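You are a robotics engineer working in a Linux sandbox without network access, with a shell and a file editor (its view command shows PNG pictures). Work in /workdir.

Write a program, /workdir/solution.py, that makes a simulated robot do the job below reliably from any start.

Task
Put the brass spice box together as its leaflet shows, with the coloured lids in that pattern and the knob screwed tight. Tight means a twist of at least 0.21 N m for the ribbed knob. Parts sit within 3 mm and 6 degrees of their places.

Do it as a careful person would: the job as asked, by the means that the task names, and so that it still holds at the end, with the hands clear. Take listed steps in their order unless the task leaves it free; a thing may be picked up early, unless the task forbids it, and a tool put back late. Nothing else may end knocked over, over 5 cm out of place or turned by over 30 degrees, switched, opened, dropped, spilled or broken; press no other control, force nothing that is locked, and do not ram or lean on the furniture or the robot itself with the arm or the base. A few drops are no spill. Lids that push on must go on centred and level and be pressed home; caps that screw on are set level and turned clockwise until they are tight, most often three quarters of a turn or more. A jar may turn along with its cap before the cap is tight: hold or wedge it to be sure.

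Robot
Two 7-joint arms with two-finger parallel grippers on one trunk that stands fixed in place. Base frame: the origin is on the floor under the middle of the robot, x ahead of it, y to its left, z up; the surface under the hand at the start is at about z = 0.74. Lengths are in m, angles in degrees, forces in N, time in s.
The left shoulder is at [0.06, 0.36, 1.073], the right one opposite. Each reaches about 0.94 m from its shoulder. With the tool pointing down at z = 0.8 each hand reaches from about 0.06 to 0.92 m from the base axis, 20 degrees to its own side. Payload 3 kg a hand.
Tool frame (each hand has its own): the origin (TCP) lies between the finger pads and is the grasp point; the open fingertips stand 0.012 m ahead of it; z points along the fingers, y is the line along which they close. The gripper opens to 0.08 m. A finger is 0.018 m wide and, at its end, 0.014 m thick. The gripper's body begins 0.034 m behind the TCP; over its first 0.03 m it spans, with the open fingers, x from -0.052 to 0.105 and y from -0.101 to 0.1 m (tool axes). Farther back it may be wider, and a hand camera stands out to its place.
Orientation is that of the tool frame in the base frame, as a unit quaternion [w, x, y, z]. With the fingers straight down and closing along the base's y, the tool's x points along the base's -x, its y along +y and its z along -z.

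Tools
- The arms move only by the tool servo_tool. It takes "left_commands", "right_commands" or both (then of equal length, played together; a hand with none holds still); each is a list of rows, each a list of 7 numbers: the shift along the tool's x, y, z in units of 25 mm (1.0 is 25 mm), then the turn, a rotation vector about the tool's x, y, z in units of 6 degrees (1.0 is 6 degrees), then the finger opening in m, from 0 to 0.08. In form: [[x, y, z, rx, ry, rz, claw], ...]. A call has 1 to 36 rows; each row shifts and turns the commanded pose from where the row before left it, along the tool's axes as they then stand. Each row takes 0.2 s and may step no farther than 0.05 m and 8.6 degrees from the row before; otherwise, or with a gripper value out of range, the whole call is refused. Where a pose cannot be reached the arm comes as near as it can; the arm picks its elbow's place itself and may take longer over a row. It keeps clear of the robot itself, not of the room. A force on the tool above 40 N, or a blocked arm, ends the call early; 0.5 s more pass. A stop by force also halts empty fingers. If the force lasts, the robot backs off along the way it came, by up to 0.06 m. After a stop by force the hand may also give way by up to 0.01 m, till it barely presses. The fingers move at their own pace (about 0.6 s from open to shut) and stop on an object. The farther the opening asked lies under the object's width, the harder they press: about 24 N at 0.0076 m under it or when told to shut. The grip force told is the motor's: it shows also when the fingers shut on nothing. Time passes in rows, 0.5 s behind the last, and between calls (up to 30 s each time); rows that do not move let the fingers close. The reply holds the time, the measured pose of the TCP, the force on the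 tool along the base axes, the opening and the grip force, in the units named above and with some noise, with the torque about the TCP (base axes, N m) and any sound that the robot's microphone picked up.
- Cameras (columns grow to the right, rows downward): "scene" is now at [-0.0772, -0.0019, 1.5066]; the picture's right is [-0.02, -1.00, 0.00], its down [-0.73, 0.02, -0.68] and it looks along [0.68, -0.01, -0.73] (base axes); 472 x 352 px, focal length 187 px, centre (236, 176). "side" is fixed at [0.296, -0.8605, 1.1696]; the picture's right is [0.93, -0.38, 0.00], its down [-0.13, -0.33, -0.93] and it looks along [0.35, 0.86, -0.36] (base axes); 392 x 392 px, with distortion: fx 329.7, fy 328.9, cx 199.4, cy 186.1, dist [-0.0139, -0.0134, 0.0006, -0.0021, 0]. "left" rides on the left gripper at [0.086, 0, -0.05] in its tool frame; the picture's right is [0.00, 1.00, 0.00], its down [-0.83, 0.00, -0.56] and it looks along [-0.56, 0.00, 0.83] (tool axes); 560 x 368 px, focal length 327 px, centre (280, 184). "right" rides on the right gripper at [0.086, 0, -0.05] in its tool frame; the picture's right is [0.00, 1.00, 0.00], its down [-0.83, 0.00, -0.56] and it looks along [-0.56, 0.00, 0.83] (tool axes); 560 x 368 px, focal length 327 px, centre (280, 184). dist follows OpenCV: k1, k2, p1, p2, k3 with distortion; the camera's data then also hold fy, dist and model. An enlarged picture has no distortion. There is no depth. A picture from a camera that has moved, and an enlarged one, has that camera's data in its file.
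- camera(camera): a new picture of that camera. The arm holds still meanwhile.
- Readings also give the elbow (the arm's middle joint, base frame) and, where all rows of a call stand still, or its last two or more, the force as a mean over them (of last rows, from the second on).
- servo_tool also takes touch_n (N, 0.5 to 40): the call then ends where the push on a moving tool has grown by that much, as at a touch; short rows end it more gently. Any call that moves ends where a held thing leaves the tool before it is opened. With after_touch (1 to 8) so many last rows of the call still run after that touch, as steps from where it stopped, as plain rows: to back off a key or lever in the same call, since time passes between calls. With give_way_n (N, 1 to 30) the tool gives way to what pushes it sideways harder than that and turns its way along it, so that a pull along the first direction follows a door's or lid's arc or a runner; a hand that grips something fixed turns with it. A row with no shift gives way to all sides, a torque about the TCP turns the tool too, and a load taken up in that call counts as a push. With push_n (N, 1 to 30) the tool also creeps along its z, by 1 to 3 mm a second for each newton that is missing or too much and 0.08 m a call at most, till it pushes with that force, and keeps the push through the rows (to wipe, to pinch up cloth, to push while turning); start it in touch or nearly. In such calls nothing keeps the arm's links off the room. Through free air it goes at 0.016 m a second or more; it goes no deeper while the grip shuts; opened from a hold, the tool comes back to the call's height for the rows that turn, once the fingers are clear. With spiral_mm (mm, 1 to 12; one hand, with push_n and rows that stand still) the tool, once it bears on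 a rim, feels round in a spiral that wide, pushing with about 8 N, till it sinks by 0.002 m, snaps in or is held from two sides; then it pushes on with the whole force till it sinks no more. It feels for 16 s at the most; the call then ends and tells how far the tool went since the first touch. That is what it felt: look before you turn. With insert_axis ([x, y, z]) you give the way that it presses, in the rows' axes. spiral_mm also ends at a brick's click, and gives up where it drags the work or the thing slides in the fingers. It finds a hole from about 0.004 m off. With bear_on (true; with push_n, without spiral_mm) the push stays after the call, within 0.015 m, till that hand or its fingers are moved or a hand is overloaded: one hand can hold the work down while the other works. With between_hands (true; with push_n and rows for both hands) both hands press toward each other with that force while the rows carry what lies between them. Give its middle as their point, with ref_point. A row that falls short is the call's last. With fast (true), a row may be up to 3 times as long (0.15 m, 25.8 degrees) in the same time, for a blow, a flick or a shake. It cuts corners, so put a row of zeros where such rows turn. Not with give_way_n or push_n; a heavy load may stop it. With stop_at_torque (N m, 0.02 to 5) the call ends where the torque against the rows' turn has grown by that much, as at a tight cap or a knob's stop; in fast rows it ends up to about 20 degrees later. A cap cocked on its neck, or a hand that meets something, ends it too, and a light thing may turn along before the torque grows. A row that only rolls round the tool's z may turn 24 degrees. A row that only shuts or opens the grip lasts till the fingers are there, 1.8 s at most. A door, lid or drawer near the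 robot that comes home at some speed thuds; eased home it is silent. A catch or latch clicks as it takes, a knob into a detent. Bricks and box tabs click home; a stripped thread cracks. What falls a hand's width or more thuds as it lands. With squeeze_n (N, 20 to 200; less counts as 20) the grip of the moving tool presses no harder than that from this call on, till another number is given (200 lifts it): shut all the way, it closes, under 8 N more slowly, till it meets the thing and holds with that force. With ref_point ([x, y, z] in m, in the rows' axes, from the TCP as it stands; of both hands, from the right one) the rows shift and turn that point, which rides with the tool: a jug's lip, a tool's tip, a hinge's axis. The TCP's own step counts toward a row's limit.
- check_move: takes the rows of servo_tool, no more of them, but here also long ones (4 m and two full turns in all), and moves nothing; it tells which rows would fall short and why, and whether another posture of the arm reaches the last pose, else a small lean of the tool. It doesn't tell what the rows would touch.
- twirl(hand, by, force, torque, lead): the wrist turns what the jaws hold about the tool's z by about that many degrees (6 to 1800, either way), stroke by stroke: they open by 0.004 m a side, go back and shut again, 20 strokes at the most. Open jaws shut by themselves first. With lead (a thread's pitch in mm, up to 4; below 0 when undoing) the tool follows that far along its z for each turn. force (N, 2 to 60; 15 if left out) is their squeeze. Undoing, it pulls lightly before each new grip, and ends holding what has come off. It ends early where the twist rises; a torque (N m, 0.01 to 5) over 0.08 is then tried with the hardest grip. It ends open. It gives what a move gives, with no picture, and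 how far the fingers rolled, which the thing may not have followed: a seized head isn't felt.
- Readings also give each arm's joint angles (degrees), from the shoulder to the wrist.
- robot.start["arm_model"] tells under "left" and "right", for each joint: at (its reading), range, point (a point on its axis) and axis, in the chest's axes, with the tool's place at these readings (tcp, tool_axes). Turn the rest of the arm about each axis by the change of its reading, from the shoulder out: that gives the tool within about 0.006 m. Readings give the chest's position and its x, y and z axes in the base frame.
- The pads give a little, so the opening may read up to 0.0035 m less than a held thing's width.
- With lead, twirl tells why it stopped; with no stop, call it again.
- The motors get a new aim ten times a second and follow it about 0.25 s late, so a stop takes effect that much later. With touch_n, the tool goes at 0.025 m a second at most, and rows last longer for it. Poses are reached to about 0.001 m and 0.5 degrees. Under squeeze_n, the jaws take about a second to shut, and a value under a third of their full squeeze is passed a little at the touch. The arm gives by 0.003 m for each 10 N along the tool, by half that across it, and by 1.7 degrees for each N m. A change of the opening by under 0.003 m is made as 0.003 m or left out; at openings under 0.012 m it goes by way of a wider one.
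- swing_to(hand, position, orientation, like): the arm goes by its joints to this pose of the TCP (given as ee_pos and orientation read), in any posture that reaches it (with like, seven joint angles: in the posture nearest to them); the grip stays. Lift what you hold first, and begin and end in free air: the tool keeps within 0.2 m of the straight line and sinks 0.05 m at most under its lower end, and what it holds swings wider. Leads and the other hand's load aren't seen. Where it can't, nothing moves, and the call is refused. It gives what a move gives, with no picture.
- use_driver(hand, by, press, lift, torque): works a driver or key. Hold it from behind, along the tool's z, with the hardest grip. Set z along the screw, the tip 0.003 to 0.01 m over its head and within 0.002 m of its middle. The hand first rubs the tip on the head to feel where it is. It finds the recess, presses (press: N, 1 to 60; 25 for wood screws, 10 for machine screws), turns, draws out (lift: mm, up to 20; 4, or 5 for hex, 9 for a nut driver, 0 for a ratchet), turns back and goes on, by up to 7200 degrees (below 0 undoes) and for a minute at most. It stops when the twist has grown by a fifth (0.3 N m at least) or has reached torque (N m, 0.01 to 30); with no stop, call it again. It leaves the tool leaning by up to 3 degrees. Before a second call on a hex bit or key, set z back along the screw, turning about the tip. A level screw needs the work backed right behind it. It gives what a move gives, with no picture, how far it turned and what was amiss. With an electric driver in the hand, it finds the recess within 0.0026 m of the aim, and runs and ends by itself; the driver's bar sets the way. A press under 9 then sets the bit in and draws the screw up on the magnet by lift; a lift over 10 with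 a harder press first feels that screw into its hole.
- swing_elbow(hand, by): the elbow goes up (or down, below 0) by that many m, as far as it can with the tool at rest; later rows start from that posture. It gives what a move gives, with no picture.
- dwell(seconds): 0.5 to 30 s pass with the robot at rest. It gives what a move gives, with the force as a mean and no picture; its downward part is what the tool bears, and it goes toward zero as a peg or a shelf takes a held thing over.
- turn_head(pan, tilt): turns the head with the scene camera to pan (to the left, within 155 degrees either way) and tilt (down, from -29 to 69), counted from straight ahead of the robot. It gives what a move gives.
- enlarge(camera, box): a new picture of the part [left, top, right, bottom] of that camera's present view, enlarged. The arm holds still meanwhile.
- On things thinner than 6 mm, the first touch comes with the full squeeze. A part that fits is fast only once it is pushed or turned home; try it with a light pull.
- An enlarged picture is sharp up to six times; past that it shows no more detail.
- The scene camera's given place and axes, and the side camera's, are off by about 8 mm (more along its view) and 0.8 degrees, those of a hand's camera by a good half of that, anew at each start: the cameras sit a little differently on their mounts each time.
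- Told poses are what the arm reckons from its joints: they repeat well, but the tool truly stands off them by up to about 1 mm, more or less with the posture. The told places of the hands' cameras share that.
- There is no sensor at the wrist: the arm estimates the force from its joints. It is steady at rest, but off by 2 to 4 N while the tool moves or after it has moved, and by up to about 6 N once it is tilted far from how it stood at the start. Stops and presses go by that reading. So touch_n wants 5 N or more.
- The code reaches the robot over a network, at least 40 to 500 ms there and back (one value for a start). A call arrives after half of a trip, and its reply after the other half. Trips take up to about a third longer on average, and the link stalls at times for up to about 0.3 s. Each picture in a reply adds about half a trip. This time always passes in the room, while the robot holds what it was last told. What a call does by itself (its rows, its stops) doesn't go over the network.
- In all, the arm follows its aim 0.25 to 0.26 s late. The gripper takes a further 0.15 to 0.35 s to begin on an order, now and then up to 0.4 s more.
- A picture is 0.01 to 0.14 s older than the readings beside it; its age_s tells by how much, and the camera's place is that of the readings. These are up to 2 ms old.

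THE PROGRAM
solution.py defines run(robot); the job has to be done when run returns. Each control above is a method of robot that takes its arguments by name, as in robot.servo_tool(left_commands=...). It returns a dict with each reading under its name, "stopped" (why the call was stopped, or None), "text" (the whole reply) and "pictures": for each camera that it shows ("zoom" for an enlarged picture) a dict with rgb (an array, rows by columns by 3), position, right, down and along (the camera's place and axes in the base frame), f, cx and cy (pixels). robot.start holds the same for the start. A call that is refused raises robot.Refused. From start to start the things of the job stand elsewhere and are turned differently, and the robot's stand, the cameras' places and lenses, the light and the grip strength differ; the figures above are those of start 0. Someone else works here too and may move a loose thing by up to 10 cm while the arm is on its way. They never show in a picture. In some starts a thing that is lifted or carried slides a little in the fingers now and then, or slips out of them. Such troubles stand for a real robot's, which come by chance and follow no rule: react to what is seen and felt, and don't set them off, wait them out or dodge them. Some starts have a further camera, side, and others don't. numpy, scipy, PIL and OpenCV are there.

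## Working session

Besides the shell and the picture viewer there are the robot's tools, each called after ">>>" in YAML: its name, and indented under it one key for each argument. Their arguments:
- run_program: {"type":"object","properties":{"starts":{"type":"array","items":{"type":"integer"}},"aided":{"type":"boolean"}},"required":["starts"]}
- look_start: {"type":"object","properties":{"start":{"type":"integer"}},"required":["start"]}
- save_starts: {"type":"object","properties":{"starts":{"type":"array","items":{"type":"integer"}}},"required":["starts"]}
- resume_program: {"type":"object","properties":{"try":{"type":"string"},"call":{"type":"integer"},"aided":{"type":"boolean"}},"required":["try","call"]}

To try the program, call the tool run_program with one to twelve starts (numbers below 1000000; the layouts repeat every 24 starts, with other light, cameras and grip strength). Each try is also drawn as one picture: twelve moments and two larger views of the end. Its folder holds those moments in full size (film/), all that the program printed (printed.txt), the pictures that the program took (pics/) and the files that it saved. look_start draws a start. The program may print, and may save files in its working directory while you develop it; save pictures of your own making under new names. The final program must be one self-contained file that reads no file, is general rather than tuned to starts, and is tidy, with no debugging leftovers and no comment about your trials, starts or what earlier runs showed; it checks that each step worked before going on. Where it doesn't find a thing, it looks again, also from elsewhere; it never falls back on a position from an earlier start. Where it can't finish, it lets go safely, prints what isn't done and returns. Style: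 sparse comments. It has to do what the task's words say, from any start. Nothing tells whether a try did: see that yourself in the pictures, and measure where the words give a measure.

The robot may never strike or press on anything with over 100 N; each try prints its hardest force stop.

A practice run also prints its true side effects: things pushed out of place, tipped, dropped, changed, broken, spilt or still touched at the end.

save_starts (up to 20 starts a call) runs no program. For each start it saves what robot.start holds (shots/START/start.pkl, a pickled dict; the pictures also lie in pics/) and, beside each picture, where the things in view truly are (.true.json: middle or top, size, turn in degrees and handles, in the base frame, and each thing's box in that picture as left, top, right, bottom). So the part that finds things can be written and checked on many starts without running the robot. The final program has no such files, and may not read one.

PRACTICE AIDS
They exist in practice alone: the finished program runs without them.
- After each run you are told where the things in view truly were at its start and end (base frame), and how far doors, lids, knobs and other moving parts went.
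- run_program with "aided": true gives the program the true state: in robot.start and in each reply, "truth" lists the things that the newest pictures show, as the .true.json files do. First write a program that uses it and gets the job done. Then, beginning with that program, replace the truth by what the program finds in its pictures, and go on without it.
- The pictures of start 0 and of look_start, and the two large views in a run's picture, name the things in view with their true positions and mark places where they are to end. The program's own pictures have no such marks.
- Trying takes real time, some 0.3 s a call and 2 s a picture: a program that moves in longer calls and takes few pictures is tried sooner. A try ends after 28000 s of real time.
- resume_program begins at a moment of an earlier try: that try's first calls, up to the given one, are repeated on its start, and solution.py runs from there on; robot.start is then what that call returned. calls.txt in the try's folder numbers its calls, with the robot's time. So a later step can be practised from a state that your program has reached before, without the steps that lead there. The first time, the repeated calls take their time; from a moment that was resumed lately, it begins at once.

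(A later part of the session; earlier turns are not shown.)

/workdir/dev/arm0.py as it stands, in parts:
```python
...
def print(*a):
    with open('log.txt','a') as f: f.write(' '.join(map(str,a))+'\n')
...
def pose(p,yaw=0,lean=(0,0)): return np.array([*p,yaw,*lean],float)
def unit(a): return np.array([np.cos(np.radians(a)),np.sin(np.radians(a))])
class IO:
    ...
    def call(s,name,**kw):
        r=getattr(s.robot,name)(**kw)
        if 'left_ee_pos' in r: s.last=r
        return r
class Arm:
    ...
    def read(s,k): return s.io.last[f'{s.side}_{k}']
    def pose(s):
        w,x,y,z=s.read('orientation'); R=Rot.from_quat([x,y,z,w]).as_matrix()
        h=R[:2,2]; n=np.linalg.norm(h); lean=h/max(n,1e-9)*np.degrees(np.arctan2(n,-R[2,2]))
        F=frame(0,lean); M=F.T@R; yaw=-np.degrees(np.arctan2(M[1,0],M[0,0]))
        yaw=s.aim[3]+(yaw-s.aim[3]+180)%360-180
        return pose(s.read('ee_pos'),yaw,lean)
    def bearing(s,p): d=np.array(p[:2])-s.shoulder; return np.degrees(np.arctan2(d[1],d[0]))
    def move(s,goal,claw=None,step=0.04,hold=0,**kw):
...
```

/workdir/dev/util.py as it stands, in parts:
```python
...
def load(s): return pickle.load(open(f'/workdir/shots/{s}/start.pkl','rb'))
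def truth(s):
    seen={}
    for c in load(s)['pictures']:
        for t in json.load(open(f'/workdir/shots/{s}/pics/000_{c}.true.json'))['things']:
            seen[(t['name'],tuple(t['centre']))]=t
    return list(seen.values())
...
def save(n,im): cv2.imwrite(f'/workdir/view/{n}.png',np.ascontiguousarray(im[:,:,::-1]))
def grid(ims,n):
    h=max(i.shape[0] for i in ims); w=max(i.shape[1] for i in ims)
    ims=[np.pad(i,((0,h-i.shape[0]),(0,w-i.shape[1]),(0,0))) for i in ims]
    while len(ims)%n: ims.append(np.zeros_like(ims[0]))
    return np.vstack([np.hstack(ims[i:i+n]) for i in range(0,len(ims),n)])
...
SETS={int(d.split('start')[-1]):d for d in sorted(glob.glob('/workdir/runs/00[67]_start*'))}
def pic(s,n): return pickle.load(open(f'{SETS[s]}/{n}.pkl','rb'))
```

```bash
cd /workdir && cat dev/src/20_fit.py dev/t_colour.py dev/util.py dev/arm0.py dev/e3.py
```

```text
def outline(shape, eye):
    """Points and tangents of a shape's edges as seen from eye, all in the shape's own frame."""
    points, tangents = [], []
    for radius, height, arc in shape.edges:
        circle = ring(radius, height, int(np.clip(radius * 2400, 24, 120)))
        normals = circle * [1, 1, 0] / radius
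        sight = eye - circle
        facing = (normals * sight).sum(1) / np.linalg.norm(sight, axis=1)
        keep = {"all": facing < 2, "near": facing > 0.03, "far": facing < -0.03}[arc]
        points.append(circle[keep])
        tangents.append(np.cross([0, 0, 1], normals[keep]))
    reach = np.hypot(eye[0], eye[1])
    for radius, foot, top in shape.walls:
        if reach > 0.3 * eye[2] + radius:
            heights = np.linspace(foot, top, max(4, int((top - foot) / 0.002)))
            for side in (-1, 1):
                xy = radius * unit(heading(eye) + side * np.degrees(np.arccos(radius / reach)))
                points.append(np.array([[*xy, z] for z in heights]))
                tangents.append(np.tile([0.0, 0.0, 1.0], (len(heights), 1)))
    return np.vstack(points), np.vstack(tangents)


def sight_at(points, eye, z):
    return points[:, :2] + (eye - points)[:, :2] * ((z - points[:, 2]) / (eye[2] - points[:, 2]))[:, None]


def hidden_by(points, eye, xy, radius, foot, top):
    """Whether an upright cylinder stands between the points and the eye."""
    low = sight_at(points, eye, np.maximum(points[:, 2], foot))
    run = sight_at(points, eye, min(top, eye[2])) - low
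    along = np.clip(((xy - low) * run).sum(1) / np.maximum((run ** 2).sum(1), 1e-12), 0, 1)
    return (points[:, 2] < top - 0.001) & (np.linalg.norm(low + along[:, None] * run - xy, axis=1) < radius)


def cylinders_of(part):
    x, y, z = part.pose[:3]
    if part.kind == "lid":
        return [((x, y), 0.022, z, z + 0.010), ((x, y), 0.0075, z, z + 0.021)]
    if part.kind == "cover":
        return [((x, y), 0.012, z + GLASS_TOP, z + BOSS_TOP), ((x, y), 0.005, z + BOSS_TOP, z + 0.068)]
    return [((x, y), part.shape.radius + 0.001, z, z + part.shape.height)]


def own_cylinders(part):
    """The portions of a part that hide some of its own edges."""
    x, y, z = part.pose[:3]
    portions = {"lid": (0.007, 0.010, 0.021), "cover": (0.0046, BOSS_TOP + 0.001, 0.068), "knob": (0.0145, 0.013, 0.024)}
    if part.kind not in portions:
        return []
    radius, foot, top = portions[part.kind]
    return [((x, y), radius, z + foot, z + top)]


def placed(points, p):
    return p[:3] + points @ turn_of(p).T


def visible_outline(picture, part, others):
    eye = (picture.eye - part.pose[:3]) @ turn_of(part.pose)
    points, tangents = outline(part.shape, eye)
    if part.kind == "tin":
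        for offset in np.c_[seat_offsets(), np.zeros(7)]:
            seat, along = outline(SHAPES["seat"], eye - offset)
            seat += offset
            keep = np.linalg.norm(sight_at(seat, eye, part.shape.height), axis=1) < 0.087
            points, tangents = np.vstack([points, seat[keep]]), np.vstack([tangents, along[keep]])
    world = placed(points, part.pose)
    keep = picture.shows(world)
    for cylinder in own_cylinders(part) + [c for other in others for c in cylinders_of(other)]:
        keep &= ~hidden_by(world, picture.eye, *cylinder)
    return points[keep], tangents[keep]


def image_normals(picture, points, tangents, p):
    pixels = picture.project(placed(points, p))
    along = picture.project(placed(points + 1e-4 * tangents, p)) - pixels
    return pixels, along[:, ::-1] * [1, -1] / np.linalg.norm(along, axis=1, keepdims=True)


def edge_strength(picture, pixels, normals):
    step = picture.sample(picture.rgb, pixels + 0.7 * normals) - picture.sample(picture.rgb, pixels - 0.7 * normals)
    return np.linalg.norm(step, axis=-1)


def pixels_per_metre(picture, part):
    return picture.f / max((part.pose[:3] + [0, 0, part.shape.height / 2] - picture.eye) @ picture.axes[:, 2], 0.03)


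def slide(picture, part, others, span, shifts=None):
    """Shifts a part over a grid to where its edges lie best on the picture's."""
    points, tangents = visible_outline(picture, part, others)
    if len(points) < 12:
        return part
    if shifts is None:
        step = max(0.8 / pixels_per_metre(picture, part), span / 12)
        line = np.arange(-round(span / step), round(span / step) + 1) * step
        shifts = box_corners(line, line, [0.0])
    _, normals = image_normals(picture, points, tangents, part.pose)
    strength = edge_strength(picture, picture.project(placed(points, part.pose) + shifts[:, None]), normals)
    best = shifts[np.argmax((strength / (strength + 25)).mean(1))]
    return part.moved(part.pose + [*best, 0, 0, 0])


@dataclass
class Match:
    """Model points paired with the picture's edges."""
    picture: Picture
    points: np.ndarray
    pixels: np.ndarray
    normals: np.ndarray
    weights: np.ndarray

    def misses(self, p, mount=None):
        return ((self.picture.project(placed(self.points, p), mount) - self.pixels) * self.normals).sum(1)


def match_edges(picture, part, others, window):
    points, tangents = visible_outline(picture, part, others)
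    if len(points) < 12:
        return None
    pixels, normals = image_normals(picture, points, tangents, part.pose)
    offsets = np.arange(-window, window + 0.01, 0.25)
    strength = edge_strength(picture, pixels[:, None] + offsets[:, None] * normals[:, None], normals[:, None])
    peaks = (strength[:, 1:-1] >= strength[:, :-2]) & (strength[:, 1:-1] > strength[:, 2:])
    merit = peaks * np.sqrt(strength[:, 1:-1]) * np.exp(-(offsets[1:-1] / window) ** 2)
    best = merit.argmax(1) + 1
    peak = strength[np.arange(len(best)), best] * (merit.max(1) > 0)
    return Match(picture, points, pixels + offsets[best, None] * normals, normals, ramp(peak, 3, 20))


XY, XYZ, XY_YAW, FREE = (0, 1), (0, 1, 2), (0, 1, 3), (0, 1, 2, 4, 5)
POSE_UNITS = np.array([0.001, 0.001, 0.001, 1.0, 1.0, 1.0])


def refine(picture, part, others=(), free=XY):
    """Fits the part to the picture's edges; its score becomes the share of its outline that is borne out."""
    free = list(free)
    scale = pixels_per_metre(picture, part)
    for window in (max(2.5, 0.0012 * scale), max(2.0, 0.0007 * scale), max(1.5, 0.0005 * scale)):
        match = match_edges(picture, part, others, window)
        if match is None:
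            return replace(part, score=0.0)

        def shifted(change):
            p = part.pose.copy()
            p[free] += change * POSE_UNITS[free]
            return p

        fit = least_squares(lambda c: np.r_[match.weights * match.misses(shifted(c)), 0.2 * c],
                            np.zeros(len(free)), loss="cauchy", f_scale=window / 4, max_nfev=12)
        part = part.moved(shifted(fit.x))
    tolerance = max(0.8, 0.0003 * scale)
    return replace(part, score=float(np.mean(match.weights * (np.abs(match.misses(part.pose)) < tolerance))))


def turn_tin(picture, tin, others=()):
    """Finds which way the seats lie."""
    def merit(candidate):
        points, tangents = visible_outline(picture, candidate, others)
        if len(points) < 12:
            return 0
        strength = edge_strength(picture, *image_normals(picture, points, tangents, candidate.pose))
        return np.mean(strength / (strength + 25))
    return max((tin.moved(tin.pose + [0, 0, 0, turn, 0, 0]) for turn in np.arange(-30, 30, 1.5)), key=merit)


from util import *
exec(''.join(open(f).read() for f in sorted(glob.glob('src/[012]*.py'))))
def P(s,n,mount=np.zeros(6)):
    p=pic(s,n); side=n.split('_')[0]
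    q=pic(s,side+'_s1'); t=tint_of(Picture(q,q['tool'],q['opening'],np.zeros(6),(0,0)))
    return Picture(p,p['tool'],p['opening'],mount,t)
def vis(p):
    pal=dict(brass=(200,160,0),red=(255,0,0),orange=(255,0,255),green=(0,255,0),blue=(0,80,255),white=(255,255,255))
    im=sum(p.colours[k][...,None]*np.array(c) for k,c in pal.items())
    return (np.clip(im,0,255)*(0.3+0.7*p.clear[...,None])+(1-p.clear[...,None])*60).astype(np.uint8)
if __name__=='__main__':
    save('a',grid([cv2.resize(vis(P(s,n))[::-1,::-1],None,fx=0.7,fy=0.7,interpolation=cv2.INTER_AREA) for s in (9,11,16,20) for n in ('left_s1','right_s1','right_s0','right_c1')],4))
import pickle, numpy as np, cv2, json
def load(s): return pickle.load(open(f'/workdir/shots/{s}/start.pkl','rb'))
def truth(s):
    seen={}
    for c in load(s)['pictures']:
        for t in json.load(open(f'/workdir/shots/{s}/pics/000_{c}.true.json'))['things']:
            seen[(t['name'],tuple(t['centre']))]=t
    return list(seen.values())
def proj(p,X):
    d=np.asarray(X,float)-p['position']; z=d@p['along']
    return np.stack([p['cx']+p['f']*(d@p['right'])/z,p['cy']+p['f']*(d@p['down'])/z],-1)
def ray(p,u,v):
    return p['along']+(u-p['cx'])/p['f']*p['right']+(v-p['cy'])/p['f']*p['down']
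def onz(p,u,v,z):
    r=ray(p,u,v); return p['position']+r*(z-p['position'][2])/r[2]
def ortho(p,z,x0,x1,y0,y1,res):
    xs=np.arange(x1,x0,-res); ys=np.arange(y1,y0,-res)
    X=np.stack([*np.meshgrid(xs,ys,indexing='ij'),np.full((len(xs),len(ys)),z)],-1)
    uv=proj(p,X).astype(np.float32)-0.5
    return cv2.remap(p['rgb'],uv[...,0],uv[...,1],cv2.INTER_CUBIC)
def save(n,im): cv2.imwrite(f'/workdir/view/{n}.png',np.ascontiguousarray(im[:,:,::-1]))
def grid(ims,n):
    h=max(i.shape[0] for i in ims); w=max(i.shape[1] for i in ims)
    ims=[np.pad(i,((0,h-i.shape[0]),(0,w-i.shape[1]),(0,0))) for i in ims]
    while len(ims)%n: ims.append(np.zeros_like(ims[0]))
    return np.vstack([np.hstack(ims[i:i+n]) for i in range(0,len(ims),n)])
import glob
SETS={int(d.split('start')[-1]):d for d in sorted(glob.glob('/workdir/runs/00[67]_start*'))}
def pic(s,n): return pickle.load(open(f'{SETS[s]}/{n}.pkl','rb'))
import numpy as np, cv2, pickle, time
from scipy.spatial.transform import Rotation as Rot
def print(*a):
    with open('log.txt','a') as f: f.write(' '.join(map(str,a))+'\n')
DOWN=np.diag([-1.,1,-1])
def frame(yaw,lean):
    return (Rot.from_rotvec([lean[1],-lean[0],0],degrees=True)*Rot.from_euler('z',yaw,degrees=True)).as_matrix()@DOWN
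def pose(p,yaw=0,lean=(0,0)): return np.array([*p,yaw,*lean],float)
def unit(a): return np.array([np.cos(np.radians(a)),np.sin(np.radians(a))])
class IO:
    def __init__(s,robot): s.robot=robot; s.last=robot.start
    def call(s,name,**kw):
        r=getattr(s.robot,name)(**kw)
        if 'left_ee_pos' in r: s.last=r
        return r
class Arm:
    def __init__(s,io,side):
        s.io,s.side=io,side; s.sign=1 if side=='left' else -1
        s.shoulder=np.array([0.06,0.36*s.sign]); s.claw=min(0.08,s.read('opening')); s.aim=np.zeros(6); s.aim=s.pose()
    def read(s,k): return s.io.last[f'{s.side}_{k}']
    def pose(s):
        w,x,y,z=s.read('orientation'); R=Rot.from_quat([x,y,z,w]).as_matrix()
        h=R[:2,2]; n=np.linalg.norm(h); lean=h/max(n,1e-9)*np.degrees(np.arctan2(n,-R[2,2]))
        F=frame(0,lean); M=F.T@R; yaw=-np.degrees(np.arctan2(M[1,0],M[0,0]))
        yaw=s.aim[3]+(yaw-s.aim[3]+180)%360-180
        return pose(s.read('ee_pos'),yaw,lean)
    def bearing(s,p): d=np.array(p[:2])-s.shoulder; return np.degrees(np.arctan2(d[1],d[0]))
    def move(s,goal,claw=None,step=0.04,hold=0,**kw):
        if claw is not None: s.claw=claw
        d=goal-s.aim
        n=max(1,int(np.ceil(max(np.linalg.norm(d[:3])/step,np.linalg.norm(d[3:])/8))))
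        P=[s.aim+d*i/n for i in range(n+1)]+[goal]*hold
        rows=[]
        for a,b in zip(P,P[1:]):
            Ra,Rb=frame(a[3],a[4:]),frame(b[3],b[4:])
            rows.append([float(v) for v in (*(Ra.T@(b[:3]-a[:3])/0.025),*(Rot.from_matrix(Ra.T@Rb).as_rotvec(degrees=True)/6),s.claw)])
        s.aim=goal.copy()
        while rows:
            r=s.io.call('servo_tool',**{s.side+'_commands':rows[:36]},**kw); rows=rows[36:]
            if r['stopped']: break
        e=s.pose()-goal
        print('move',s.side,np.round(goal,4).tolist(),'err',np.round(e[:3]*1000,1),np.round(e[3:],2),'F',s.read('wrist_force'),s.read('wrist_torque')[2],'op',s.read('opening'),s.read('gripper_force'),r['stopped'],'t',r['clock'],s.read('joint angles'))
        if r['stopped'] or np.linalg.norm(e[:3])>0.005 or np.linalg.norm(e[3:])>3:
            print('   !!',[l for l in r['text'].split('\n') if not l.startswith(('left_','right_','chest','head','clock'))]); s.aim=s.pose()
        return r
    def cam(s,name=None,box=None):
        r=s.io.call('camera',camera=s.side) if box is None else s.io.call('enlarge',camera=s.side,box=box)
        p=r['pictures']['zoom' if box is not None else s.side]; p['side']=s.side; p['tool']=s.pose(); p['opening']=s.read('opening')
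        if name: pickle.dump(p,open(name+'.pkl','wb'))
        return p
def run(robot):
    io=IO(robot); L,R=Arm(io,'left'),Arm(io,'right')
    T=robot.start['truth']; pickle.dump(T,open('truth.pkl','wb'))
    tin=np.array([t['centre'] for t in T if 'tin' in t['name']][0]); cov=np.array([t['centre'] for t in T if 'cover' in t['name']][0])
    L.move(pose([0.4,0.45,1.05]))
    for a,c in ((R,tin),(L,cov)):
        sg=a.sign
        a.move(pose([0.45,0.22*sg,1.06],0,(-25,0)),hold=1); a.cam(f'{a.side}_s0')
        a.move(pose([0.68,0.22*sg,1.1],0,(-5,0)),hold=1); a.cam(f'{a.side}_s1')
        az=a.bearing(c); d=np.linalg.norm(c[:2]-a.shoulder); P=a.shoulder+unit(az)*min(d,0.66)
        for k,(dy,z,back) in enumerate([(90,0.93,0.04),(0,0.86,0.0),(-90,0.93,0.04),(-180,0.86,0.0)]):
            yaw=az+sg*dy
            a.move(pose([*(P-back*unit(yaw)),z],yaw),hold=1); a.cam(f'{a.side}_c{k}')
        if a is R:
            for nm in ('spice cup','lid'):
                c=min([t['centre'] for t in T if nm in t['name']],key=lambda c:abs(np.linalg.norm(np.array(c[:2])-a.shoulder)-0.6))
                a.move(pose([c[0],c[1],0.84],a.bearing(c)+(120 if nm=='lid' else 20)),hold=1); a.cam(f'{a.side}_{nm[-3:]}')
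            a.move(pose([0.4,-0.45,1.05]))
```

View /workdir/start0/pics/000_scene.png

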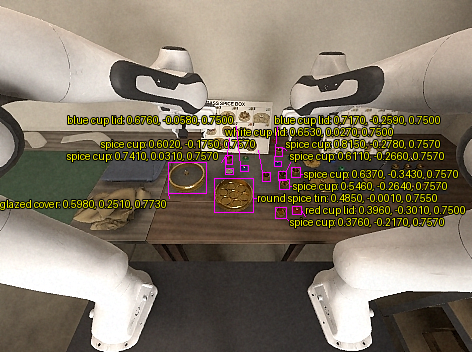

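```bash
cd /workdir/dev && cat > /tmp/v.py <<'E'
import sys; sys.path.insert(0,'/workdir/dev')
from util import *
save('a',grid([pic(0,n)['rgb'][::-1,::-1] for n in ('left_s1','right_s1','left_s0','right_s0','right_c1','left_c1')],2))
import pickle
for t in pickle.load(open(SETS[0]+'/truth.pkl','rb')): print(t)
E
python /tmp/v.py
```

```text
{'name': 'round spice tin', 'centre': [0.485, -0.001, 0.755], 'size': [0.194, 0.194, 0.031], 'yaw': 14.0, 'tilt': 0, 'foot_top_z': [0.74, 0.771]}
{'name': 'spice cup', 'centre': [0.741, 0.031, 0.757], 'size': [0.042, 0.042, 0.034], 'yaw': -170.0, 'tilt': 0, 'foot_top_z': [0.74, 0.774]}
{'name': 'spice cup', 'centre': [0.546, -0.264, 0.757], 'size': [0.042, 0.042, 0.034], 'yaw': 83.0, 'tilt': 0, 'foot_top_z': [0.74, 0.774]}
{'name': 'spice cup', 'centre': [0.611, -0.266, 0.757], 'size': [0.042, 0.042, 0.034], 'yaw': 71.0, 'tilt': 0, 'foot_top_z': [0.74, 0.774]}
{'name': 'spice cup', 'centre': [0.602, -0.175, 0.757], 'size': [0.042, 0.042, 0.034], 'yaw': 74.0, 'tilt': 0, 'foot_top_z': [0.74, 0.774]}
{'name': 'spice cup', 'centre': [0.637, -0.343, 0.757], 'size': [0.042, 0.042, 0.034], 'yaw': 154.0, 'tilt': 0, 'foot_top_z': [0.74, 0.774]}
{'name': 'spice cup', 'centre': [0.376, -0.217, 0.757], 'size': [0.042, 0.042, 0.034], 'yaw': 130.0, 'tilt': 0, 'foot_top_z': [0.74, 0.774]}
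{'name': 'spice cup', 'centre': [0.815, -0.278, 0.757], 'size': [0.042, 0.042, 0.034], 'yaw': 46.0, 'tilt': 0, 'foot_top_z': [0.74, 0.774]}
{'name': 'white cup lid', 'centre': [0.653, 0.027, 0.75], 'size': [0.042, 0.042, 0.02], 'yaw': 79.0, 'tilt': 0, 'foot_top_z': [0.74, 0.76]}
{'name': 'red cup lid', 'centre': [0.396, -0.301, 0.75], 'size': [0.042, 0.042, 0.02], 'yaw': -120.0, 'tilt': 0, 'foot_top_z': [0.74, 0.76]}
{'name': 'green cup lid', 'centre': [0.759, -0.072, 0.75], 'size': [0.042, 0.042, 0.02], 'yaw': 61.0, 'tilt': 0, 'foot_top_z': [0.74, 0.76]}
{'name': 'blue cup lid', 'centre': [0.717, -0.259, 0.75], 'size': [0.042, 0.042, 0.02], 'yaw': 178.0, 'tilt': 0, 'foot_top_z': [0.74, 0.76]}
{'name': 'red cup lid', 'centre': [0.942, -0.275, 0.75], 'size': [0.042, 0.042, 0.02], 'yaw': -29.0, 'tilt': 0, 'foot_top_z': [0.74, 0.76]}
{'name': 'green cup lid', 'centre': [0.765, -0.349, 0.75], 'size': [0.042, 0.042, 0.02], 'yaw': -14.0, 'tilt': 0, 'foot_top_z': [0.74, 0.76]}
{'name': 'blue cup lid', 'centre': [0.676, -0.058, 0.75], 'size': [0.042, 0.042, 0.02], 'yaw': -164.0, 'tilt': 0, 'foot_top_z': [0.74, 0.76]}
{'name': 'glazed cover', 'centre': [0.598, 0.251, 0.773], 'size': [0.195, 0.195, 0.067], 'yaw': -89.0, 'tilt': 0, 'foot_top_z': [0.74, 0.807]}
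```

View /workdir/view/a.png

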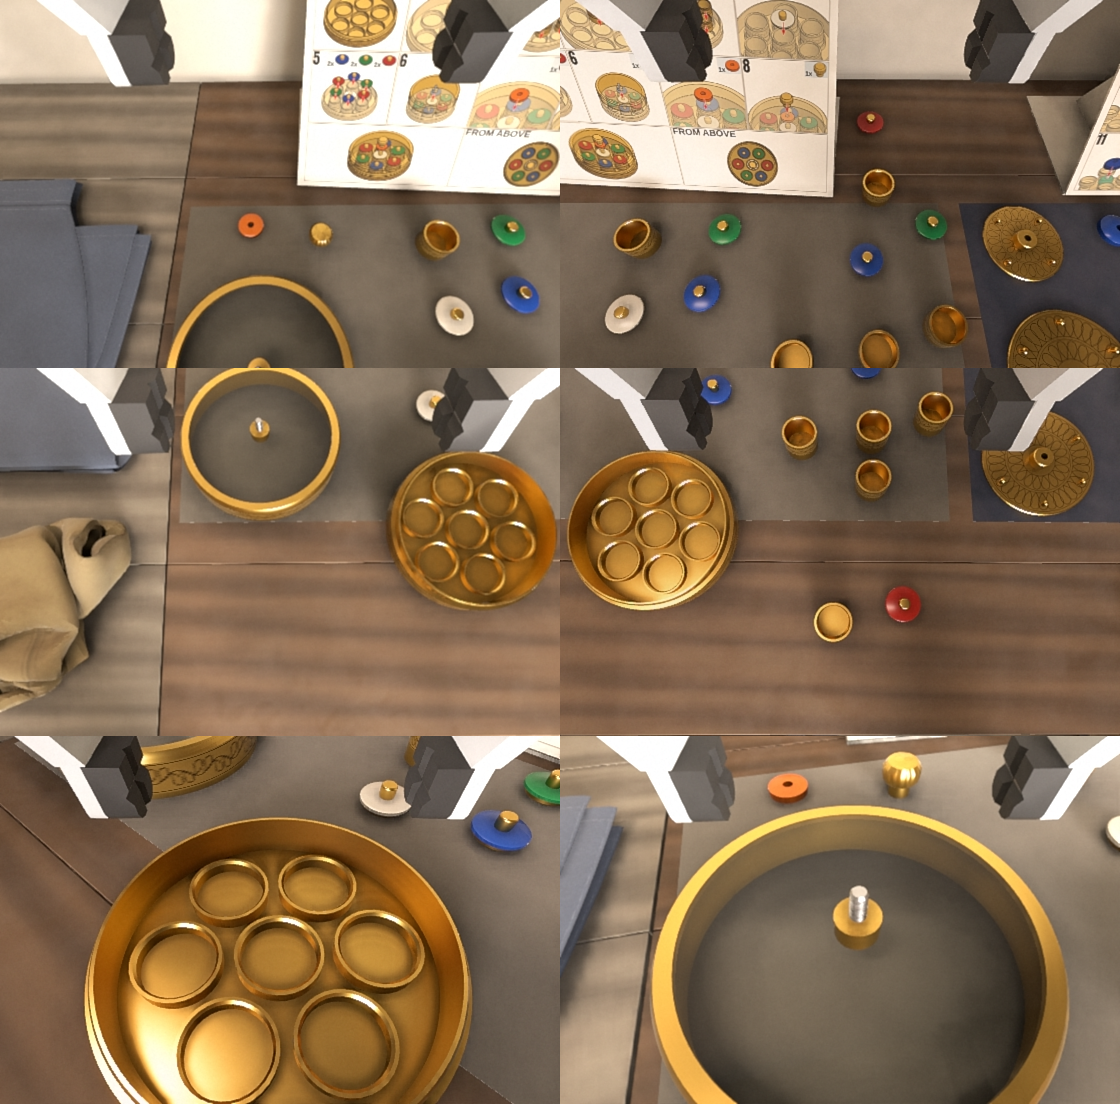

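```bash
cd /workdir/dev && cat > /tmp/v.py <<'E'
import sys; sys.path.insert(0,'/workdir/dev')
from util import *
for s in range(24):
    T=truth(s)
    d=lambda t,sg:np.hypot(t['centre'][0]-0.06,t['centre'][1]-0.36*sg)
    tin=[t for t in T if 'tin' in t['name']][0]; cov=[t for t in T if 'cover' in t['name']][0]
    P=[t for t in T if 'cup' in t['name']]
    print(s,len(T),'tin',tin['centre'][:2],tin['yaw'],'R %.2f L %.2f'%(d(tin,-1),d(tin,1)),'cov L %.2f'%d(cov,1),'partsR',' '.join('%.2f'%v for v in sorted(d(t,-1) for t in P)[-5:]),'minsep %.3f'%min(np.linalg.norm(np.subtract(a['centre'][:2],b['centre'][:2])) for a in P for b in P if a is not b))
E
python /tmp/v.py
```

```text
0 16 tin [0.485, -0.001] 14.0 R 0.56 L 0.56 cov L 0.55 partsR 0.71 0.76 0.76 0.79 0.89 minsep 0.065
1 16 tin [0.465, -0.033] 3.0 R 0.52 L 0.56 cov L 0.56 partsR 0.70 0.71 0.74 0.76 0.80 minsep 0.073
2 16 tin [0.607, 0.1] -90.0 R 0.71 L 0.61 cov L 0.57 partsR 0.73 0.73 0.75 0.80 0.89 minsep 0.069
3 16 tin [0.569, 0.053] -97.0 R 0.66 L 0.59 cov L 0.52 partsR 0.73 0.74 0.78 0.80 0.81 minsep 0.069
4 16 tin [0.657, 0.05] -90.0 R 0.72 L 0.67 cov L 0.57 partsR 0.70 0.71 0.80 0.83 0.86 minsep 0.069
5 16 tin [0.58, 0.008] -83.0 R 0.64 L 0.63 cov L 0.56 partsR 0.73 0.75 0.77 0.82 0.86 minsep 0.073
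6 16 tin [0.448, 0.015] -85.0 R 0.54 L 0.52 cov L 0.57 partsR 0.70 0.71 0.78 0.85 0.87 minsep 0.068
7 16 tin [0.607, 0.0] -90.0 R 0.65 L 0.65 cov L 0.51 partsR 0.76 0.78 0.79 0.82 0.85 minsep 0.075
8 16 tin [0.647, 0.1] -92.0 R 0.75 L 0.64 cov L 0.50 partsR 0.74 0.76 0.83 0.85 0.95 minsep 0.063
9 16 tin [0.615, 0.17] -88.0 R 0.77 L 0.59 cov L 0.51 partsR 0.72 0.73 0.76 0.82 0.83 minsep 0.068
10 16 tin [0.474, -0.005] 117.0 R 0.55 L 0.55 cov L 0.45 partsR 0.72 0.79 0.79 0.84 0.88 minsep 0.075
11 16 tin [0.489, 0.071] -44.0 R 0.61 L 0.52 cov L 0.48 partsR 0.76 0.82 0.82 0.83 0.86 minsep 0.067
12 16 tin [0.607, 0.0] -90.0 R 0.65 L 0.65 cov L 0.56 partsR 0.68 0.73 0.77 0.78 0.82 minsep 0.071
13 16 tin [0.512, 0.0] 117.0 R 0.58 L 0.58 cov L 0.62 partsR 0.75 0.76 0.80 0.80 0.83 minsep 0.069
14 16 tin [0.607, 0.021] -95.0 R 0.67 L 0.64 cov L 0.57 partsR 0.70 0.76 0.81 0.82 0.86 minsep 0.072
15 16 tin [0.651, -0.036] 97.0 R 0.67 L 0.71 cov L 0.62 partsR 0.69 0.73 0.77 0.79 0.84 minsep 0.068
16 16 tin [0.607, 0.1] -90.0 R 0.71 L 0.61 cov L 0.53 partsR 0.70 0.73 0.86 0.89 1.03 minsep 0.075
17 16 tin [0.614, 0.023] 175.0 R 0.67 L 0.65 cov L 0.61 partsR 0.77 0.82 0.85 0.86 0.88 minsep 0.075
18 16 tin [0.607, 0.0] -90.0 R 0.65 L 0.65 cov L 0.52 partsR 0.69 0.72 0.73 0.83 0.84 minsep 0.077
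19 16 tin [0.535, 0.06] 89.0 R 0.63 L 0.56 cov L 0.49 partsR 0.73 0.73 0.79 0.81 0.88 minsep 0.068
20 16 tin [0.59, 0.003] -92.0 R 0.64 L 0.64 cov L 0.60 partsR 0.73 0.78 0.79 0.80 0.88 minsep 0.065
21 16 tin [0.511, -0.108] -178.0 R 0.52 L 0.65 cov L 0.52 partsR 0.70 0.76 0.78 0.79 0.84 minsep 0.074
22 16 tin [0.523, 0.091] 80.0 R 0.65 L 0.54 cov L 0.49 partsR 0.73 0.75 0.80 0.85 0.88 minsep 0.065
23 16 tin [0.538, -0.036] -179.0 R 0.58 L 0.62 cov L 0.61 partsR 0.73 0.76 0.77 0.81 0.89 minsep 0.067
```

```bash
cd /workdir/dev && cat > e4.py <<'E'
def run(robot):
    io=IO(robot); L,R=Arm(io,'left'),Arm(io,'right')
    T=robot.start['truth']; pickle.dump(T,open('truth.pkl','wb'))
    def shot(a,name):
        r=io.call('camera',camera=a.side); p=r['pictures'][a.side]; p['side']=a.side; p['tool']=a.pose(); p['opening']=a.read('opening'); p['truth']=r.get('truth')
        pickle.dump(p,open(name+'.pkl','wb')); return p
    def near(p,nm,xy):
        c=[t for t in p['truth'] if nm in t['name']]
        return min(c,key=lambda t:np.linalg.norm(np.array(t['centre'][:2])-xy)) if c else None
    tt=[t for t in T if 'tin' in t['name']][0]; tin=np.array(tt['centre'][:2]); ty=tt['yaw']
    L.move(pose([0.4,0.45,1.05]))
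    a=R
    def yawnear(y,xy,per=180):
        b=a.bearing(xy)+30; return b+(y-b+per/2)%per-per/2
    def freeyaw(xy,others):
        best=max(range(0,180,10),key=lambda y:min(min(np.linalg.norm(xy+s*0.035*unit(y+90)-np.array(o['centre'][:2]))-o['size'][0]/2 for s in (-1,1)) for o in others))
        return yawnear(best,xy)
    cups=sorted([t for t in T if t['name']=='spice cup'],key=lambda t:np.linalg.norm(np.array(t['centre'][:2])-a.shoulder))
    seats=[tin]+[tin+0.055*unit(ty+60*k) for k in range(6)]
    for k,c in enumerate(cups):
        xy=np.array(c['centre'][:2])
        if np.linalg.norm(xy-a.shoulder)>0.79: print('skip'); continue
        print('--- cup',k)
        y=freeyaw(xy,[t for t in T if t is not c]); depth=0.014 if k<6 else 0.007
        zg=0.774-depth+0.012
        a.move(pose([*xy,0.84],y),claw=0.06,hold=1); p=shot(a,f'cup{k}_a'); t=near(p,'spice cup',xy); print(t); xy=np.array(t['centre'][:2])
        a.move(pose([*xy,0.82],y)); a.move(pose([*xy,zg],y),step=0.02,hold=1); a.move(a.aim,claw=0.0)
        a.move(pose([*xy,zg+0.05],y),step=0.02); p=shot(a,f'cup{k}_b'); print(near(p,'spice cup',xy))
        tt=near(p,'tin',tin) or tt
        s=seats[k]; y2=yawnear(ty+60*(k-1)+(0 if k in(0,1,6) else 15),s)
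        a.move(pose([*(s+0.03*unit(y2)),zg+0.05],y2),hold=1); p=shot(a,f'cup{k}_c'); print(near(p,'spice cup',s+0.03*unit(y2)),near(p,'tin',tin))
        a.move(pose([*s,zg+0.045],y2)); a.move(pose([*s,zg+0.016],y2),step=0.02,hold=1); shot(a,f'cup{k}_d')
        r=a.move(pose([*s,zg+(0.0 if k<6 else 0.010)],y2),step=0.003,touch_n=6); print(r['text'].split('\n')[0])
        a.move(a.aim,claw=0.048); a.move(pose([*s,0.84],y2),step=0.02); a.move(a.aim,claw=0.08); p=shot(a,f'cup{k}_e'); print(near(p,'spice cup',s),'seat',s.round(4))
    lids=[t for t in T if 'lid' in t['name']]
    for k,c in enumerate(lids):
        xy=np.array(c['centre'][:2])
        if np.linalg.norm(xy-a.shoulder)>0.79: print('skip'); continue
        print('--- lid',k); nm=c['name']
        y=yawnear(0,xy); zg=0.74+0.012+0.012
        a.move(pose([*xy,0.83],y),claw=0.04,hold=1); p=shot(a,f'lid{k}_a'); t=near(p,nm,xy); print(t); xy=np.array(t['centre'][:2])
        a.move(pose([*xy,0.80],y)); a.move(pose([*xy,zg],y),step=0.02,hold=1); a.move(a.aim,claw=0.0)
        a.move(pose([*xy,zg+0.06],y),step=0.02); p=shot(a,f'lid{k}_b'); print(near(p,nm,xy))
        s=seats[k]; y2=yawnear(0,s)
        a.move(pose([*(s+0.03*unit(y2)),zg+0.06],y2),hold=1); p=shot(a,f'lid{k}_c'); print(near(p,nm,s+0.03*unit(y2)))
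        t=near(p,'spice cup',s); s=np.array(t['centre'][:2]) if np.linalg.norm(np.array(t['centre'][:2])-s)<0.01 else s
        a.move(pose([*s,zg+0.042],y2),hold=1); shot(a,f'lid{k}_d')
        for dz in (0.036,0.034,0.032,0.030,0.028):
            r=a.move(pose([*s,zg+dz],y2),step=0.002,hold=2)
        a.move(a.aim,claw=0.025); a.move(pose([*s,0.85],y2),step=0.02); a.move(a.aim,claw=0.08); p=shot(a,f'lid{k}_e'); print(near(p,nm,s))
    R.move(pose([0.4,-0.45,1.05]))
    a=L; c=[t for t in T if 'cover' in t['name']][0]; xy=np.array(c['centre'][:2]); y=-20
    print('--- cover')
    a.move(pose([*xy,0.90],y),claw=0.05,hold=1); p=shot(a,'cover_a'); t=near(p,'cover',xy); print(t); xy=np.array(t['centre'][:2])
    zg=0.74+0.0405+0.012
    a.move(pose([*xy,0.85],y)); a.move(pose([*xy,zg],y),step=0.02,hold=1); a.move(a.aim,claw=0.0)
    a.move(pose([*xy,zg+0.065],y),step=0.01,hold=2); p=shot(a,'cover_b'); print(near(p,'cover',xy))
    a.move(pose([*tin,zg+0.065],y),step=0.02,hold=2); p=shot(a,'cover_c'); print(near(p,'cover',tin),near(p,'tin',tin))
    for dz in (0.04,0.034,0.030,0.026,0.024,0.022,0.020,0.018):
        r=a.move(pose([*tin,zg+dz],y),step=0.004,hold=2)
        if dz==0.034: shot(a,'cover_d')
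    a.move(a.aim,claw=0.05); a.move(pose([*tin,0.90],y),step=0.02); p=shot(a,'cover_e'); print(near(p,'cover',tin))
E
cat arm0.py e4.py > ../solution.py
```

```text
(no output)
```

>>> run_program:
  starts: [0,1,3,12,13,21]
  aided: true

```text
start 0: the program ran to its end; ended at 338 s after 262 calls; force stops 0; side effects: none; picture: runs/008_start0/film.png
truly, at the start (base frame, m): round spice tin middle [0.485, -0.001, 0.755], turned 14.0 degrees; spice cup middle [0.741, 0.031, 0.757], turned -170.0 degrees; spice cup middle [0.546, -0.264, 0.757], turned 83.0 degrees; spice cup middle [0.611, -0.266, 0.757], turned 71.0 degrees; spice cup middle [0.602, -0.175, 0.757], turned 74.0 degrees; spice cup middle [0.637, -0.343, 0.757], turned 154.0 degrees; spice cup middle [0.376, -0.217, 0.757], turned 130.0 degrees; spice cup middle [0.815, -0.278, 0.757], turned 46.0 degrees; white cup lid middle [0.653, 0.027, 0.75], turned 79.0 degrees; red cup lid middle [0.396, -0.301, 0.75], turned -120.0 degrees; green cup lid middle [0.759, -0.072, 0.75], turned 61.0 degrees; blue cup lid middle [0.717, -0.259, 0.75], turned 178.0 degrees; red cup lid middle [0.942, -0.275, 0.75], turned -29.0 degrees; green cup lid middle [0.765, -0.349, 0.75], turned -14.0 degrees; blue cup lid middle [0.676, -0.058, 0.75], turned -164.0 degrees; glazed cover middle [0.598, 0.251, 0.773], turned -89.0 degrees
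truly, at the end (base frame, m): round spice tin middle [0.486, 0.0, 0.755], turned 15.0 degrees; spice cup middle [0.525, -0.04, 0.761], turned -21.0 degrees; spice cup middle [0.54, 0.014, 0.761], turned 102.0 degrees; spice cup middle [0.5, 0.054, 0.761], turned -179.0 degrees; spice cup middle [0.446, 0.04, 0.761], turned 134.0 degrees; spice cup middle [0.432, -0.014, 0.761], turned 73.0 degrees; spice cup middle [0.486, 0.0, 0.761], turned 164.0 degrees; spice cup middle [0.471, -0.054, 0.761], turned 104.0 degrees; white cup lid middle [0.486, 0.001, 0.782], turned 79.0 degrees; red cup lid middle [0.54, 0.015, 0.782], turned -120.0 degrees; green cup lid middle [0.5, 0.054, 0.782], turned 60.0 degrees; blue cup lid middle [0.446, 0.041, 0.782], turned 179.0 degrees; red cup lid middle [0.942, -0.275, 0.75], turned -29.0 degrees; green cup lid middle [0.471, -0.053, 0.782], turned -14.0 degrees; blue cup lid middle [0.525, -0.04, 0.782], turned -167.0 degrees; glazed cover middle [0.485, -0.001, 0.795], turned -90.0 degrees

start 1: the program ran to its end; ended at 383 s after 265 calls; force stops 0; side effects: none; picture: runs/008_start1/film.png
truly, at the start (base frame, m): round spice tin middle [0.465, -0.033, 0.755], turned 3.0 degrees; spice cup middle [0.547, -0.19, 0.757], turned 11.0 degrees; spice cup middle [0.633, -0.175, 0.757], turned 171.0 degrees; spice cup middle [0.713, -0.38, 0.757], turned -117.0 degrees; spice cup middle [0.68, -0.239, 0.757], turned -89.0 degrees; spice cup middle [0.383, -0.194, 0.757], turned 161.0 degrees; spice cup middle [0.357, -0.299, 0.757], turned 8.0 degrees; spice cup middle [0.862, -0.303, 0.757], turned 6.0 degrees; white cup lid middle [0.744, -0.185, 0.75], turned 78.0 degrees; red cup lid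 middle [0.534, -0.315, 0.75], turned 133.0 degrees; green cup lid middle [0.754, -0.257, 0.75], turned 125.0 degrees; blue cup lid middle [0.75, -0.08, 0.75], turned 10.0 degrees; red cup lid middle [0.816, -0.407, 0.75], turned 69.0 degrees; green cup lid middle [0.614, -0.357, 0.75], turned 42.0 degrees; blue cup lid middle [0.67, -0.04, 0.75], turned 13.0 degrees; glazed cover middle [0.595, 0.197, 0.773], turned -86.0 degrees
truly, at the end (base frame, m): round spice tin middle [0.465, -0.033, 0.755], turned 3.0 degrees; spice cup middle [0.491, 0.017, 0.761], turned 109.0 degrees; spice cup middle [0.435, 0.014, 0.761], turned -21.0 degrees; spice cup middle [0.44, -0.082, 0.761], turned -39.0 degrees; spice cup middle [0.41, -0.036, 0.761], turned -61.0 degrees; spice cup middle [0.521, -0.03, 0.761], turned 105.0 degrees; spice cup middle [0.465, -0.032, 0.761], turned 48.0 degrees; spice cup middle [0.862, -0.303, 0.757], turned 6.0 degrees; white cup lid middle [0.465, -0.032, 0.782], turned 78.0 degrees; red cup lid middle [0.52, -0.03, 0.782], turned 133.0 degrees; green cup lid middle [0.492, 0.017, 0.782], turned 125.0 degrees; blue cup lid middle [0.435, 0.015, 0.782], turned 10.0 degrees; red cup lid middle [0.41, -0.036, 0.782], turned 69.0 degrees; green cup lid middle [0.44, -0.082, 0.782], turned 42.0 degrees; blue cup lid middle [0.495, -0.08, 0.755], turned 13.0 degrees; glazed cover middle [0.466, -0.033, 0.795], turned -85.0 degrees

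start 3: the program ran to its end; ended at 304 s after 245 calls; force stops 0; side effects: none; picture: runs/008_start3/film.png
truly, at the start (base frame, m): round spice tin middle [0.569, 0.053, 0.755], turned -97.0 degrees; spice cup middle [0.402, -0.315, 0.757], turned 99.0 degrees; spice cup middle [0.739, -0.079, 0.757], turned -46.0 degrees; spice cup middle [0.531, -0.213, 0.757], turned -103.0 degrees; spice cup middle [0.439, -0.131, 0.757], turned -123.0 degrees; spice cup middle [0.699, -0.243, 0.757], turned -167.0 degrees; spice cup middle [0.349, -0.214, 0.757], turned -110.0 degrees; spice cup middle [0.849, -0.229, 0.757], turned 49.0 degrees; white cup lid middle [0.684, -0.176, 0.75], turned 7.0 degrees; red cup lid middle [0.612, -0.135, 0.75], turned 115.0 degrees; green cup lid middle [0.75, -0.153, 0.75], turned -170.0 degrees; blue cup lid middle [0.742, 0.014, 0.75], turned -98.0 degrees; red cup lid middle [0.873, -0.319, 0.75], turned -157.0 degrees; green cup lid middle [0.798, -0.307, 0.75], turned -9.0 degrees; blue cup lid middle [0.561, -0.282, 0.75], turned 76.0 degrees; glazed cover middle [0.577, 0.291, 0.773], turned -85.0 degrees
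truly, at the end (base frame, m): round spice tin middle [0.569, 0.053, 0.755], turned -97.0 degrees; spice cup middle [0.563, -0.002, 0.761], turned 62.0 degrees; spice cup middle [0.524, 0.087, 0.761], turned 12.0 degrees; spice cup middle [0.621, 0.075, 0.761], turned -176.0 degrees; spice cup middle [0.614, 0.02, 0.761], turned -146.0 degrees; spice cup middle [0.575, 0.108, 0.761], turned -169.0 degrees; spice cup middle [0.57, 0.053, 0.761], turned -173.0 degrees; spice cup middle [0.849, -0.229, 0.757], turned 49.0 degrees; white cup lid middle [0.57, 0.052, 0.782], turned 7.0 degrees; red cup lid middle [0.564, -0.002, 0.782], turned 115.0 degrees; green cup lid middle [0.614, 0.02, 0.782], turned -169.0 degrees; blue cup lid middle [0.621, 0.075, 0.782], turned -101.0 degrees; red cup lid middle [0.873, -0.319, 0.75], turned -157.0 degrees; green cup lid middle [0.524, 0.086, 0.782], turned -10.0 degrees; blue cup lid middle [0.518, 0.034, 0.756], turned 78.0 degrees; glazed cover middle [0.576, 0.291, 0.773], turned -84.0 degrees

start 12: the program ran to its end; ended at 391 s after 262 calls; force stops 0; side effects: none; picture: runs/008_start12/film.png
truly, at the start (base frame, m): round spice tin middle [0.607, 0.0, 0.755], turned -90.0 degrees; spice cup middle [0.763, -0.164, 0.757], turned 52.0 degrees; spice cup middle [0.328, -0.149, 0.757], turned 168.0 degrees; spice cup middle [0.511, -0.21, 0.757], turned -125.0 degrees; spice cup middle [0.408, -0.379, 0.757], turned 72.0 degrees; spice cup middle [0.643, -0.242, 0.757], turned -52.0 degrees; spice cup middle [0.642, -0.326, 0.757], turned 76.0 degrees; spice cup middle [0.44, -0.11, 0.757], turned -171.0 degrees; white cup lid middle [0.758, -0.04, 0.75], turned 144.0 degrees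; red cup lid middle [0.425, -0.006, 0.75], turned 14.0 degrees; green cup lid middle [0.712, -0.26, 0.75], turned -2.0 degrees; blue cup lid middle [0.77, 0.045, 0.75], turned -168.0 degrees; red cup lid middle [0.735, -0.342, 0.75], turned 56.0 degrees; green cup lid middle [0.838, -0.352, 0.75], turned 79.0 degrees; blue cup lid middle [0.674, -0.161, 0.75], turned 177.0 degrees; glazed cover middle [0.603, 0.239, 0.773], turned -88.0 degrees
truly, at the end (base frame, m): round spice tin middle [0.607, 0.0, 0.755], turned -90.0 degrees; spice cup middle [0.559, -0.028, 0.761], turned 72.0 degrees; spice cup middle [0.608, 0.0, 0.761], turned 177.0 degrees; spice cup middle [0.656, 0.029, 0.761], turned -39.0 degrees; spice cup middle [0.608, -0.056, 0.761], turned 104.0 degrees; spice cup middle [0.559, 0.029, 0.761], turned 161.0 degrees; spice cup middle [0.607, 0.056, 0.761], turned 136.0 degrees; spice cup middle [0.655, -0.027, 0.761], turned 104.0 degrees; white cup lid middle [0.608, 0.001, 0.782], turned 144.0 degrees; red cup lid middle [0.608, -0.056, 0.782], turned 14.0 degrees; green cup lid middle [0.655, -0.027, 0.782], turned -3.0 degrees; blue cup lid middle [0.77, 0.045, 0.75], turned -168.0 degrees; red cup lid middle [0.607, 0.056, 0.782], turned 56.0 degrees; green cup lid middle [0.559, 0.029, 0.782], turned 79.0 degrees; blue cup lid middle [0.56, -0.028, 0.782], turned 177.0 degrees; glazed cover middle [0.607, 0.002, 0.795], turned -88.0 degrees

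start 13: the program ran to its end; ended at 281 s after 225 calls; force stops 0; side effects: none; picture: runs/008_start13/film.png
truly, at the start (base frame, m): round spice tin middle [0.512, 0.0, 0.755], turned 117.0 degrees; spice cup middle [0.579, -0.353, 0.757], turned -103.0 degrees; spice cup middle [0.624, -0.246, 0.757], turned -13.0 degrees; spice cup middle [0.504, -0.276, 0.757], turned 43.0 degrees; spice cup middle [0.738, 0.07, 0.757], turned 20.0 degrees; spice cup middle [0.719, -0.202, 0.757], turned -138.0 degrees; spice cup middle [0.697, -0.089, 0.757], turned -28.0 degrees; spice cup middle [0.549, -0.179, 0.757], turned -76.0 degrees; white cup lid middle [0.744, -0.019, 0.75], turned -166.0 degrees; red cup lid middle [0.861, -0.347, 0.75], turned -169.0 degrees; green cup lid middle [0.783, -0.374, 0.75], turned 153.0 degrees; blue cup lid middle [0.813, -0.016, 0.75], turned 92.0 degrees; red cup lid middle [0.796, -0.219, 0.75], turned 62.0 degrees; green cup lid middle [0.651, -0.37, 0.75], turned 171.0 degrees; blue cup lid middle [0.748, -0.294, 0.75], turned -148.0 degrees; glazed cover middle [0.668, 0.251, 0.773], turned -89.0 degrees
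truly, at the end (base frame, m): round spice tin middle [0.512, 0.0, 0.755], turned 117.0 degrees; spice cup middle [0.486, 0.05, 0.761], turned 23.0 degrees; spice cup middle [0.482, -0.047, 0.761], turned 69.0 degrees; spice cup middle [0.513, 0.0, 0.761], turned 0.0 degrees; spice cup middle [0.738, 0.07, 0.757], turned 20.0 degrees; spice cup middle [0.684, -0.171, 0.757], turned -102.0 degrees; spice cup middle [0.568, -0.003, 0.761], turned -76.0 degrees; spice cup middle [0.457, 0.002, 0.761], turned -174.0 degrees; white cup lid middle [0.513, 0.0, 0.782], turned -166.0 degrees; red cup lid middle [0.861, -0.347, 0.75], turned -169.0 degrees; green cup lid middle [0.457, 0.001, 0.782], turned 153.0 degrees; blue cup lid middle [0.813, -0.016, 0.75], turned 92.0 degrees; red cup lid middle [0.537, -0.05, 0.755], turned 62.0 degrees; green cup lid middle [0.568, -0.004, 0.782], turned 171.0 degrees; blue cup lid middle [0.542, 0.045, 0.755], turned -149.0 degrees; glazed cover middle [0.512, -0.001, 0.795], turned -88.0 degrees

start 21: the program ran to its end; ended at 346 s after 242 calls; force stops 1, the hardest at 44 N; side effects: none; picture: runs/008_start21/film.png
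truly, at the start (base frame, m): round spice tin middle [0.511, -0.108, 0.755], turned -178.0 degrees; spice cup middle [0.431, -0.257, 0.757], turned 96.0 degrees; spice cup middle [0.466, -0.389, 0.757], turned -23.0 degrees; spice cup middle [0.691, -0.41, 0.757], turned 60.0 degrees; spice cup middle [0.542, -0.32, 0.757], turned -66.0 degrees; spice cup middle [0.734, -0.296, 0.757], turned -160.0 degrees; spice cup middle [0.594, -0.423, 0.757], turned 94.0 degrees; spice cup middle [0.576, -0.249, 0.757], turned 168.0 degrees; white cup lid middle [0.677, 0.114, 0.75], turned -141.0 degrees; red cup lid middle [0.854, -0.321, 0.75], turned 135.0 degrees; green cup lid middle [0.9, -0.399, 0.75], turned -178.0 degrees; blue cup lid middle [0.782, -0.135, 0.75], turned -176.0 degrees; red cup lid middle [0.763, -0.395, 0.75], turned 70.0 degrees; green cup lid middle [0.682, -0.147, 0.75], turned -107.0 degrees; blue cup lid middle [0.654, -0.244, 0.75], turned 68.0 degrees; glazed cover middle [0.525, 0.128, 0.773], turned -93.0 degrees
truly, at the end (base frame, m): round spice tin middle [0.511, -0.108, 0.755], turned -178.0 degrees; spice cup middle [0.367, -0.249, 0.757], turned 91.0 degrees; spice cup middle [0.456, -0.11, 0.761], turned -60.0 degrees; spice cup middle [0.539, -0.059, 0.761], turned 131.0 degrees; spice cup middle [0.485, -0.157, 0.761], turned -48.0 degrees; spice cup middle [0.482, -0.061, 0.761], turned 14.0 degrees; spice cup middle [0.567, -0.107, 0.761], turned 119.0 degrees; spice cup middle [0.541, -0.156, 0.761], turned -114.0 degrees; white cup lid middle [0.512, -0.108, 0.754], turned -141.0 degrees; red cup lid middle [0.854, -0.321, 0.75], turned 135.0 degrees; green cup lid middle [0.9, -0.399, 0.75], turned -178.0 degrees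; blue cup lid middle [0.541, -0.156, 0.782], turned -176.0 degrees; red cup lid middle [0.568, -0.107, 0.782], turned 70.0 degrees; green cup lid middle [0.539, -0.059, 0.782], turned -107.0 degrees; blue cup lid middle [0.482, -0.061, 0.782], turned 68.0 degrees; glazed cover middle [0.511, -0.108, 0.795], turned -93.0 degrees
```

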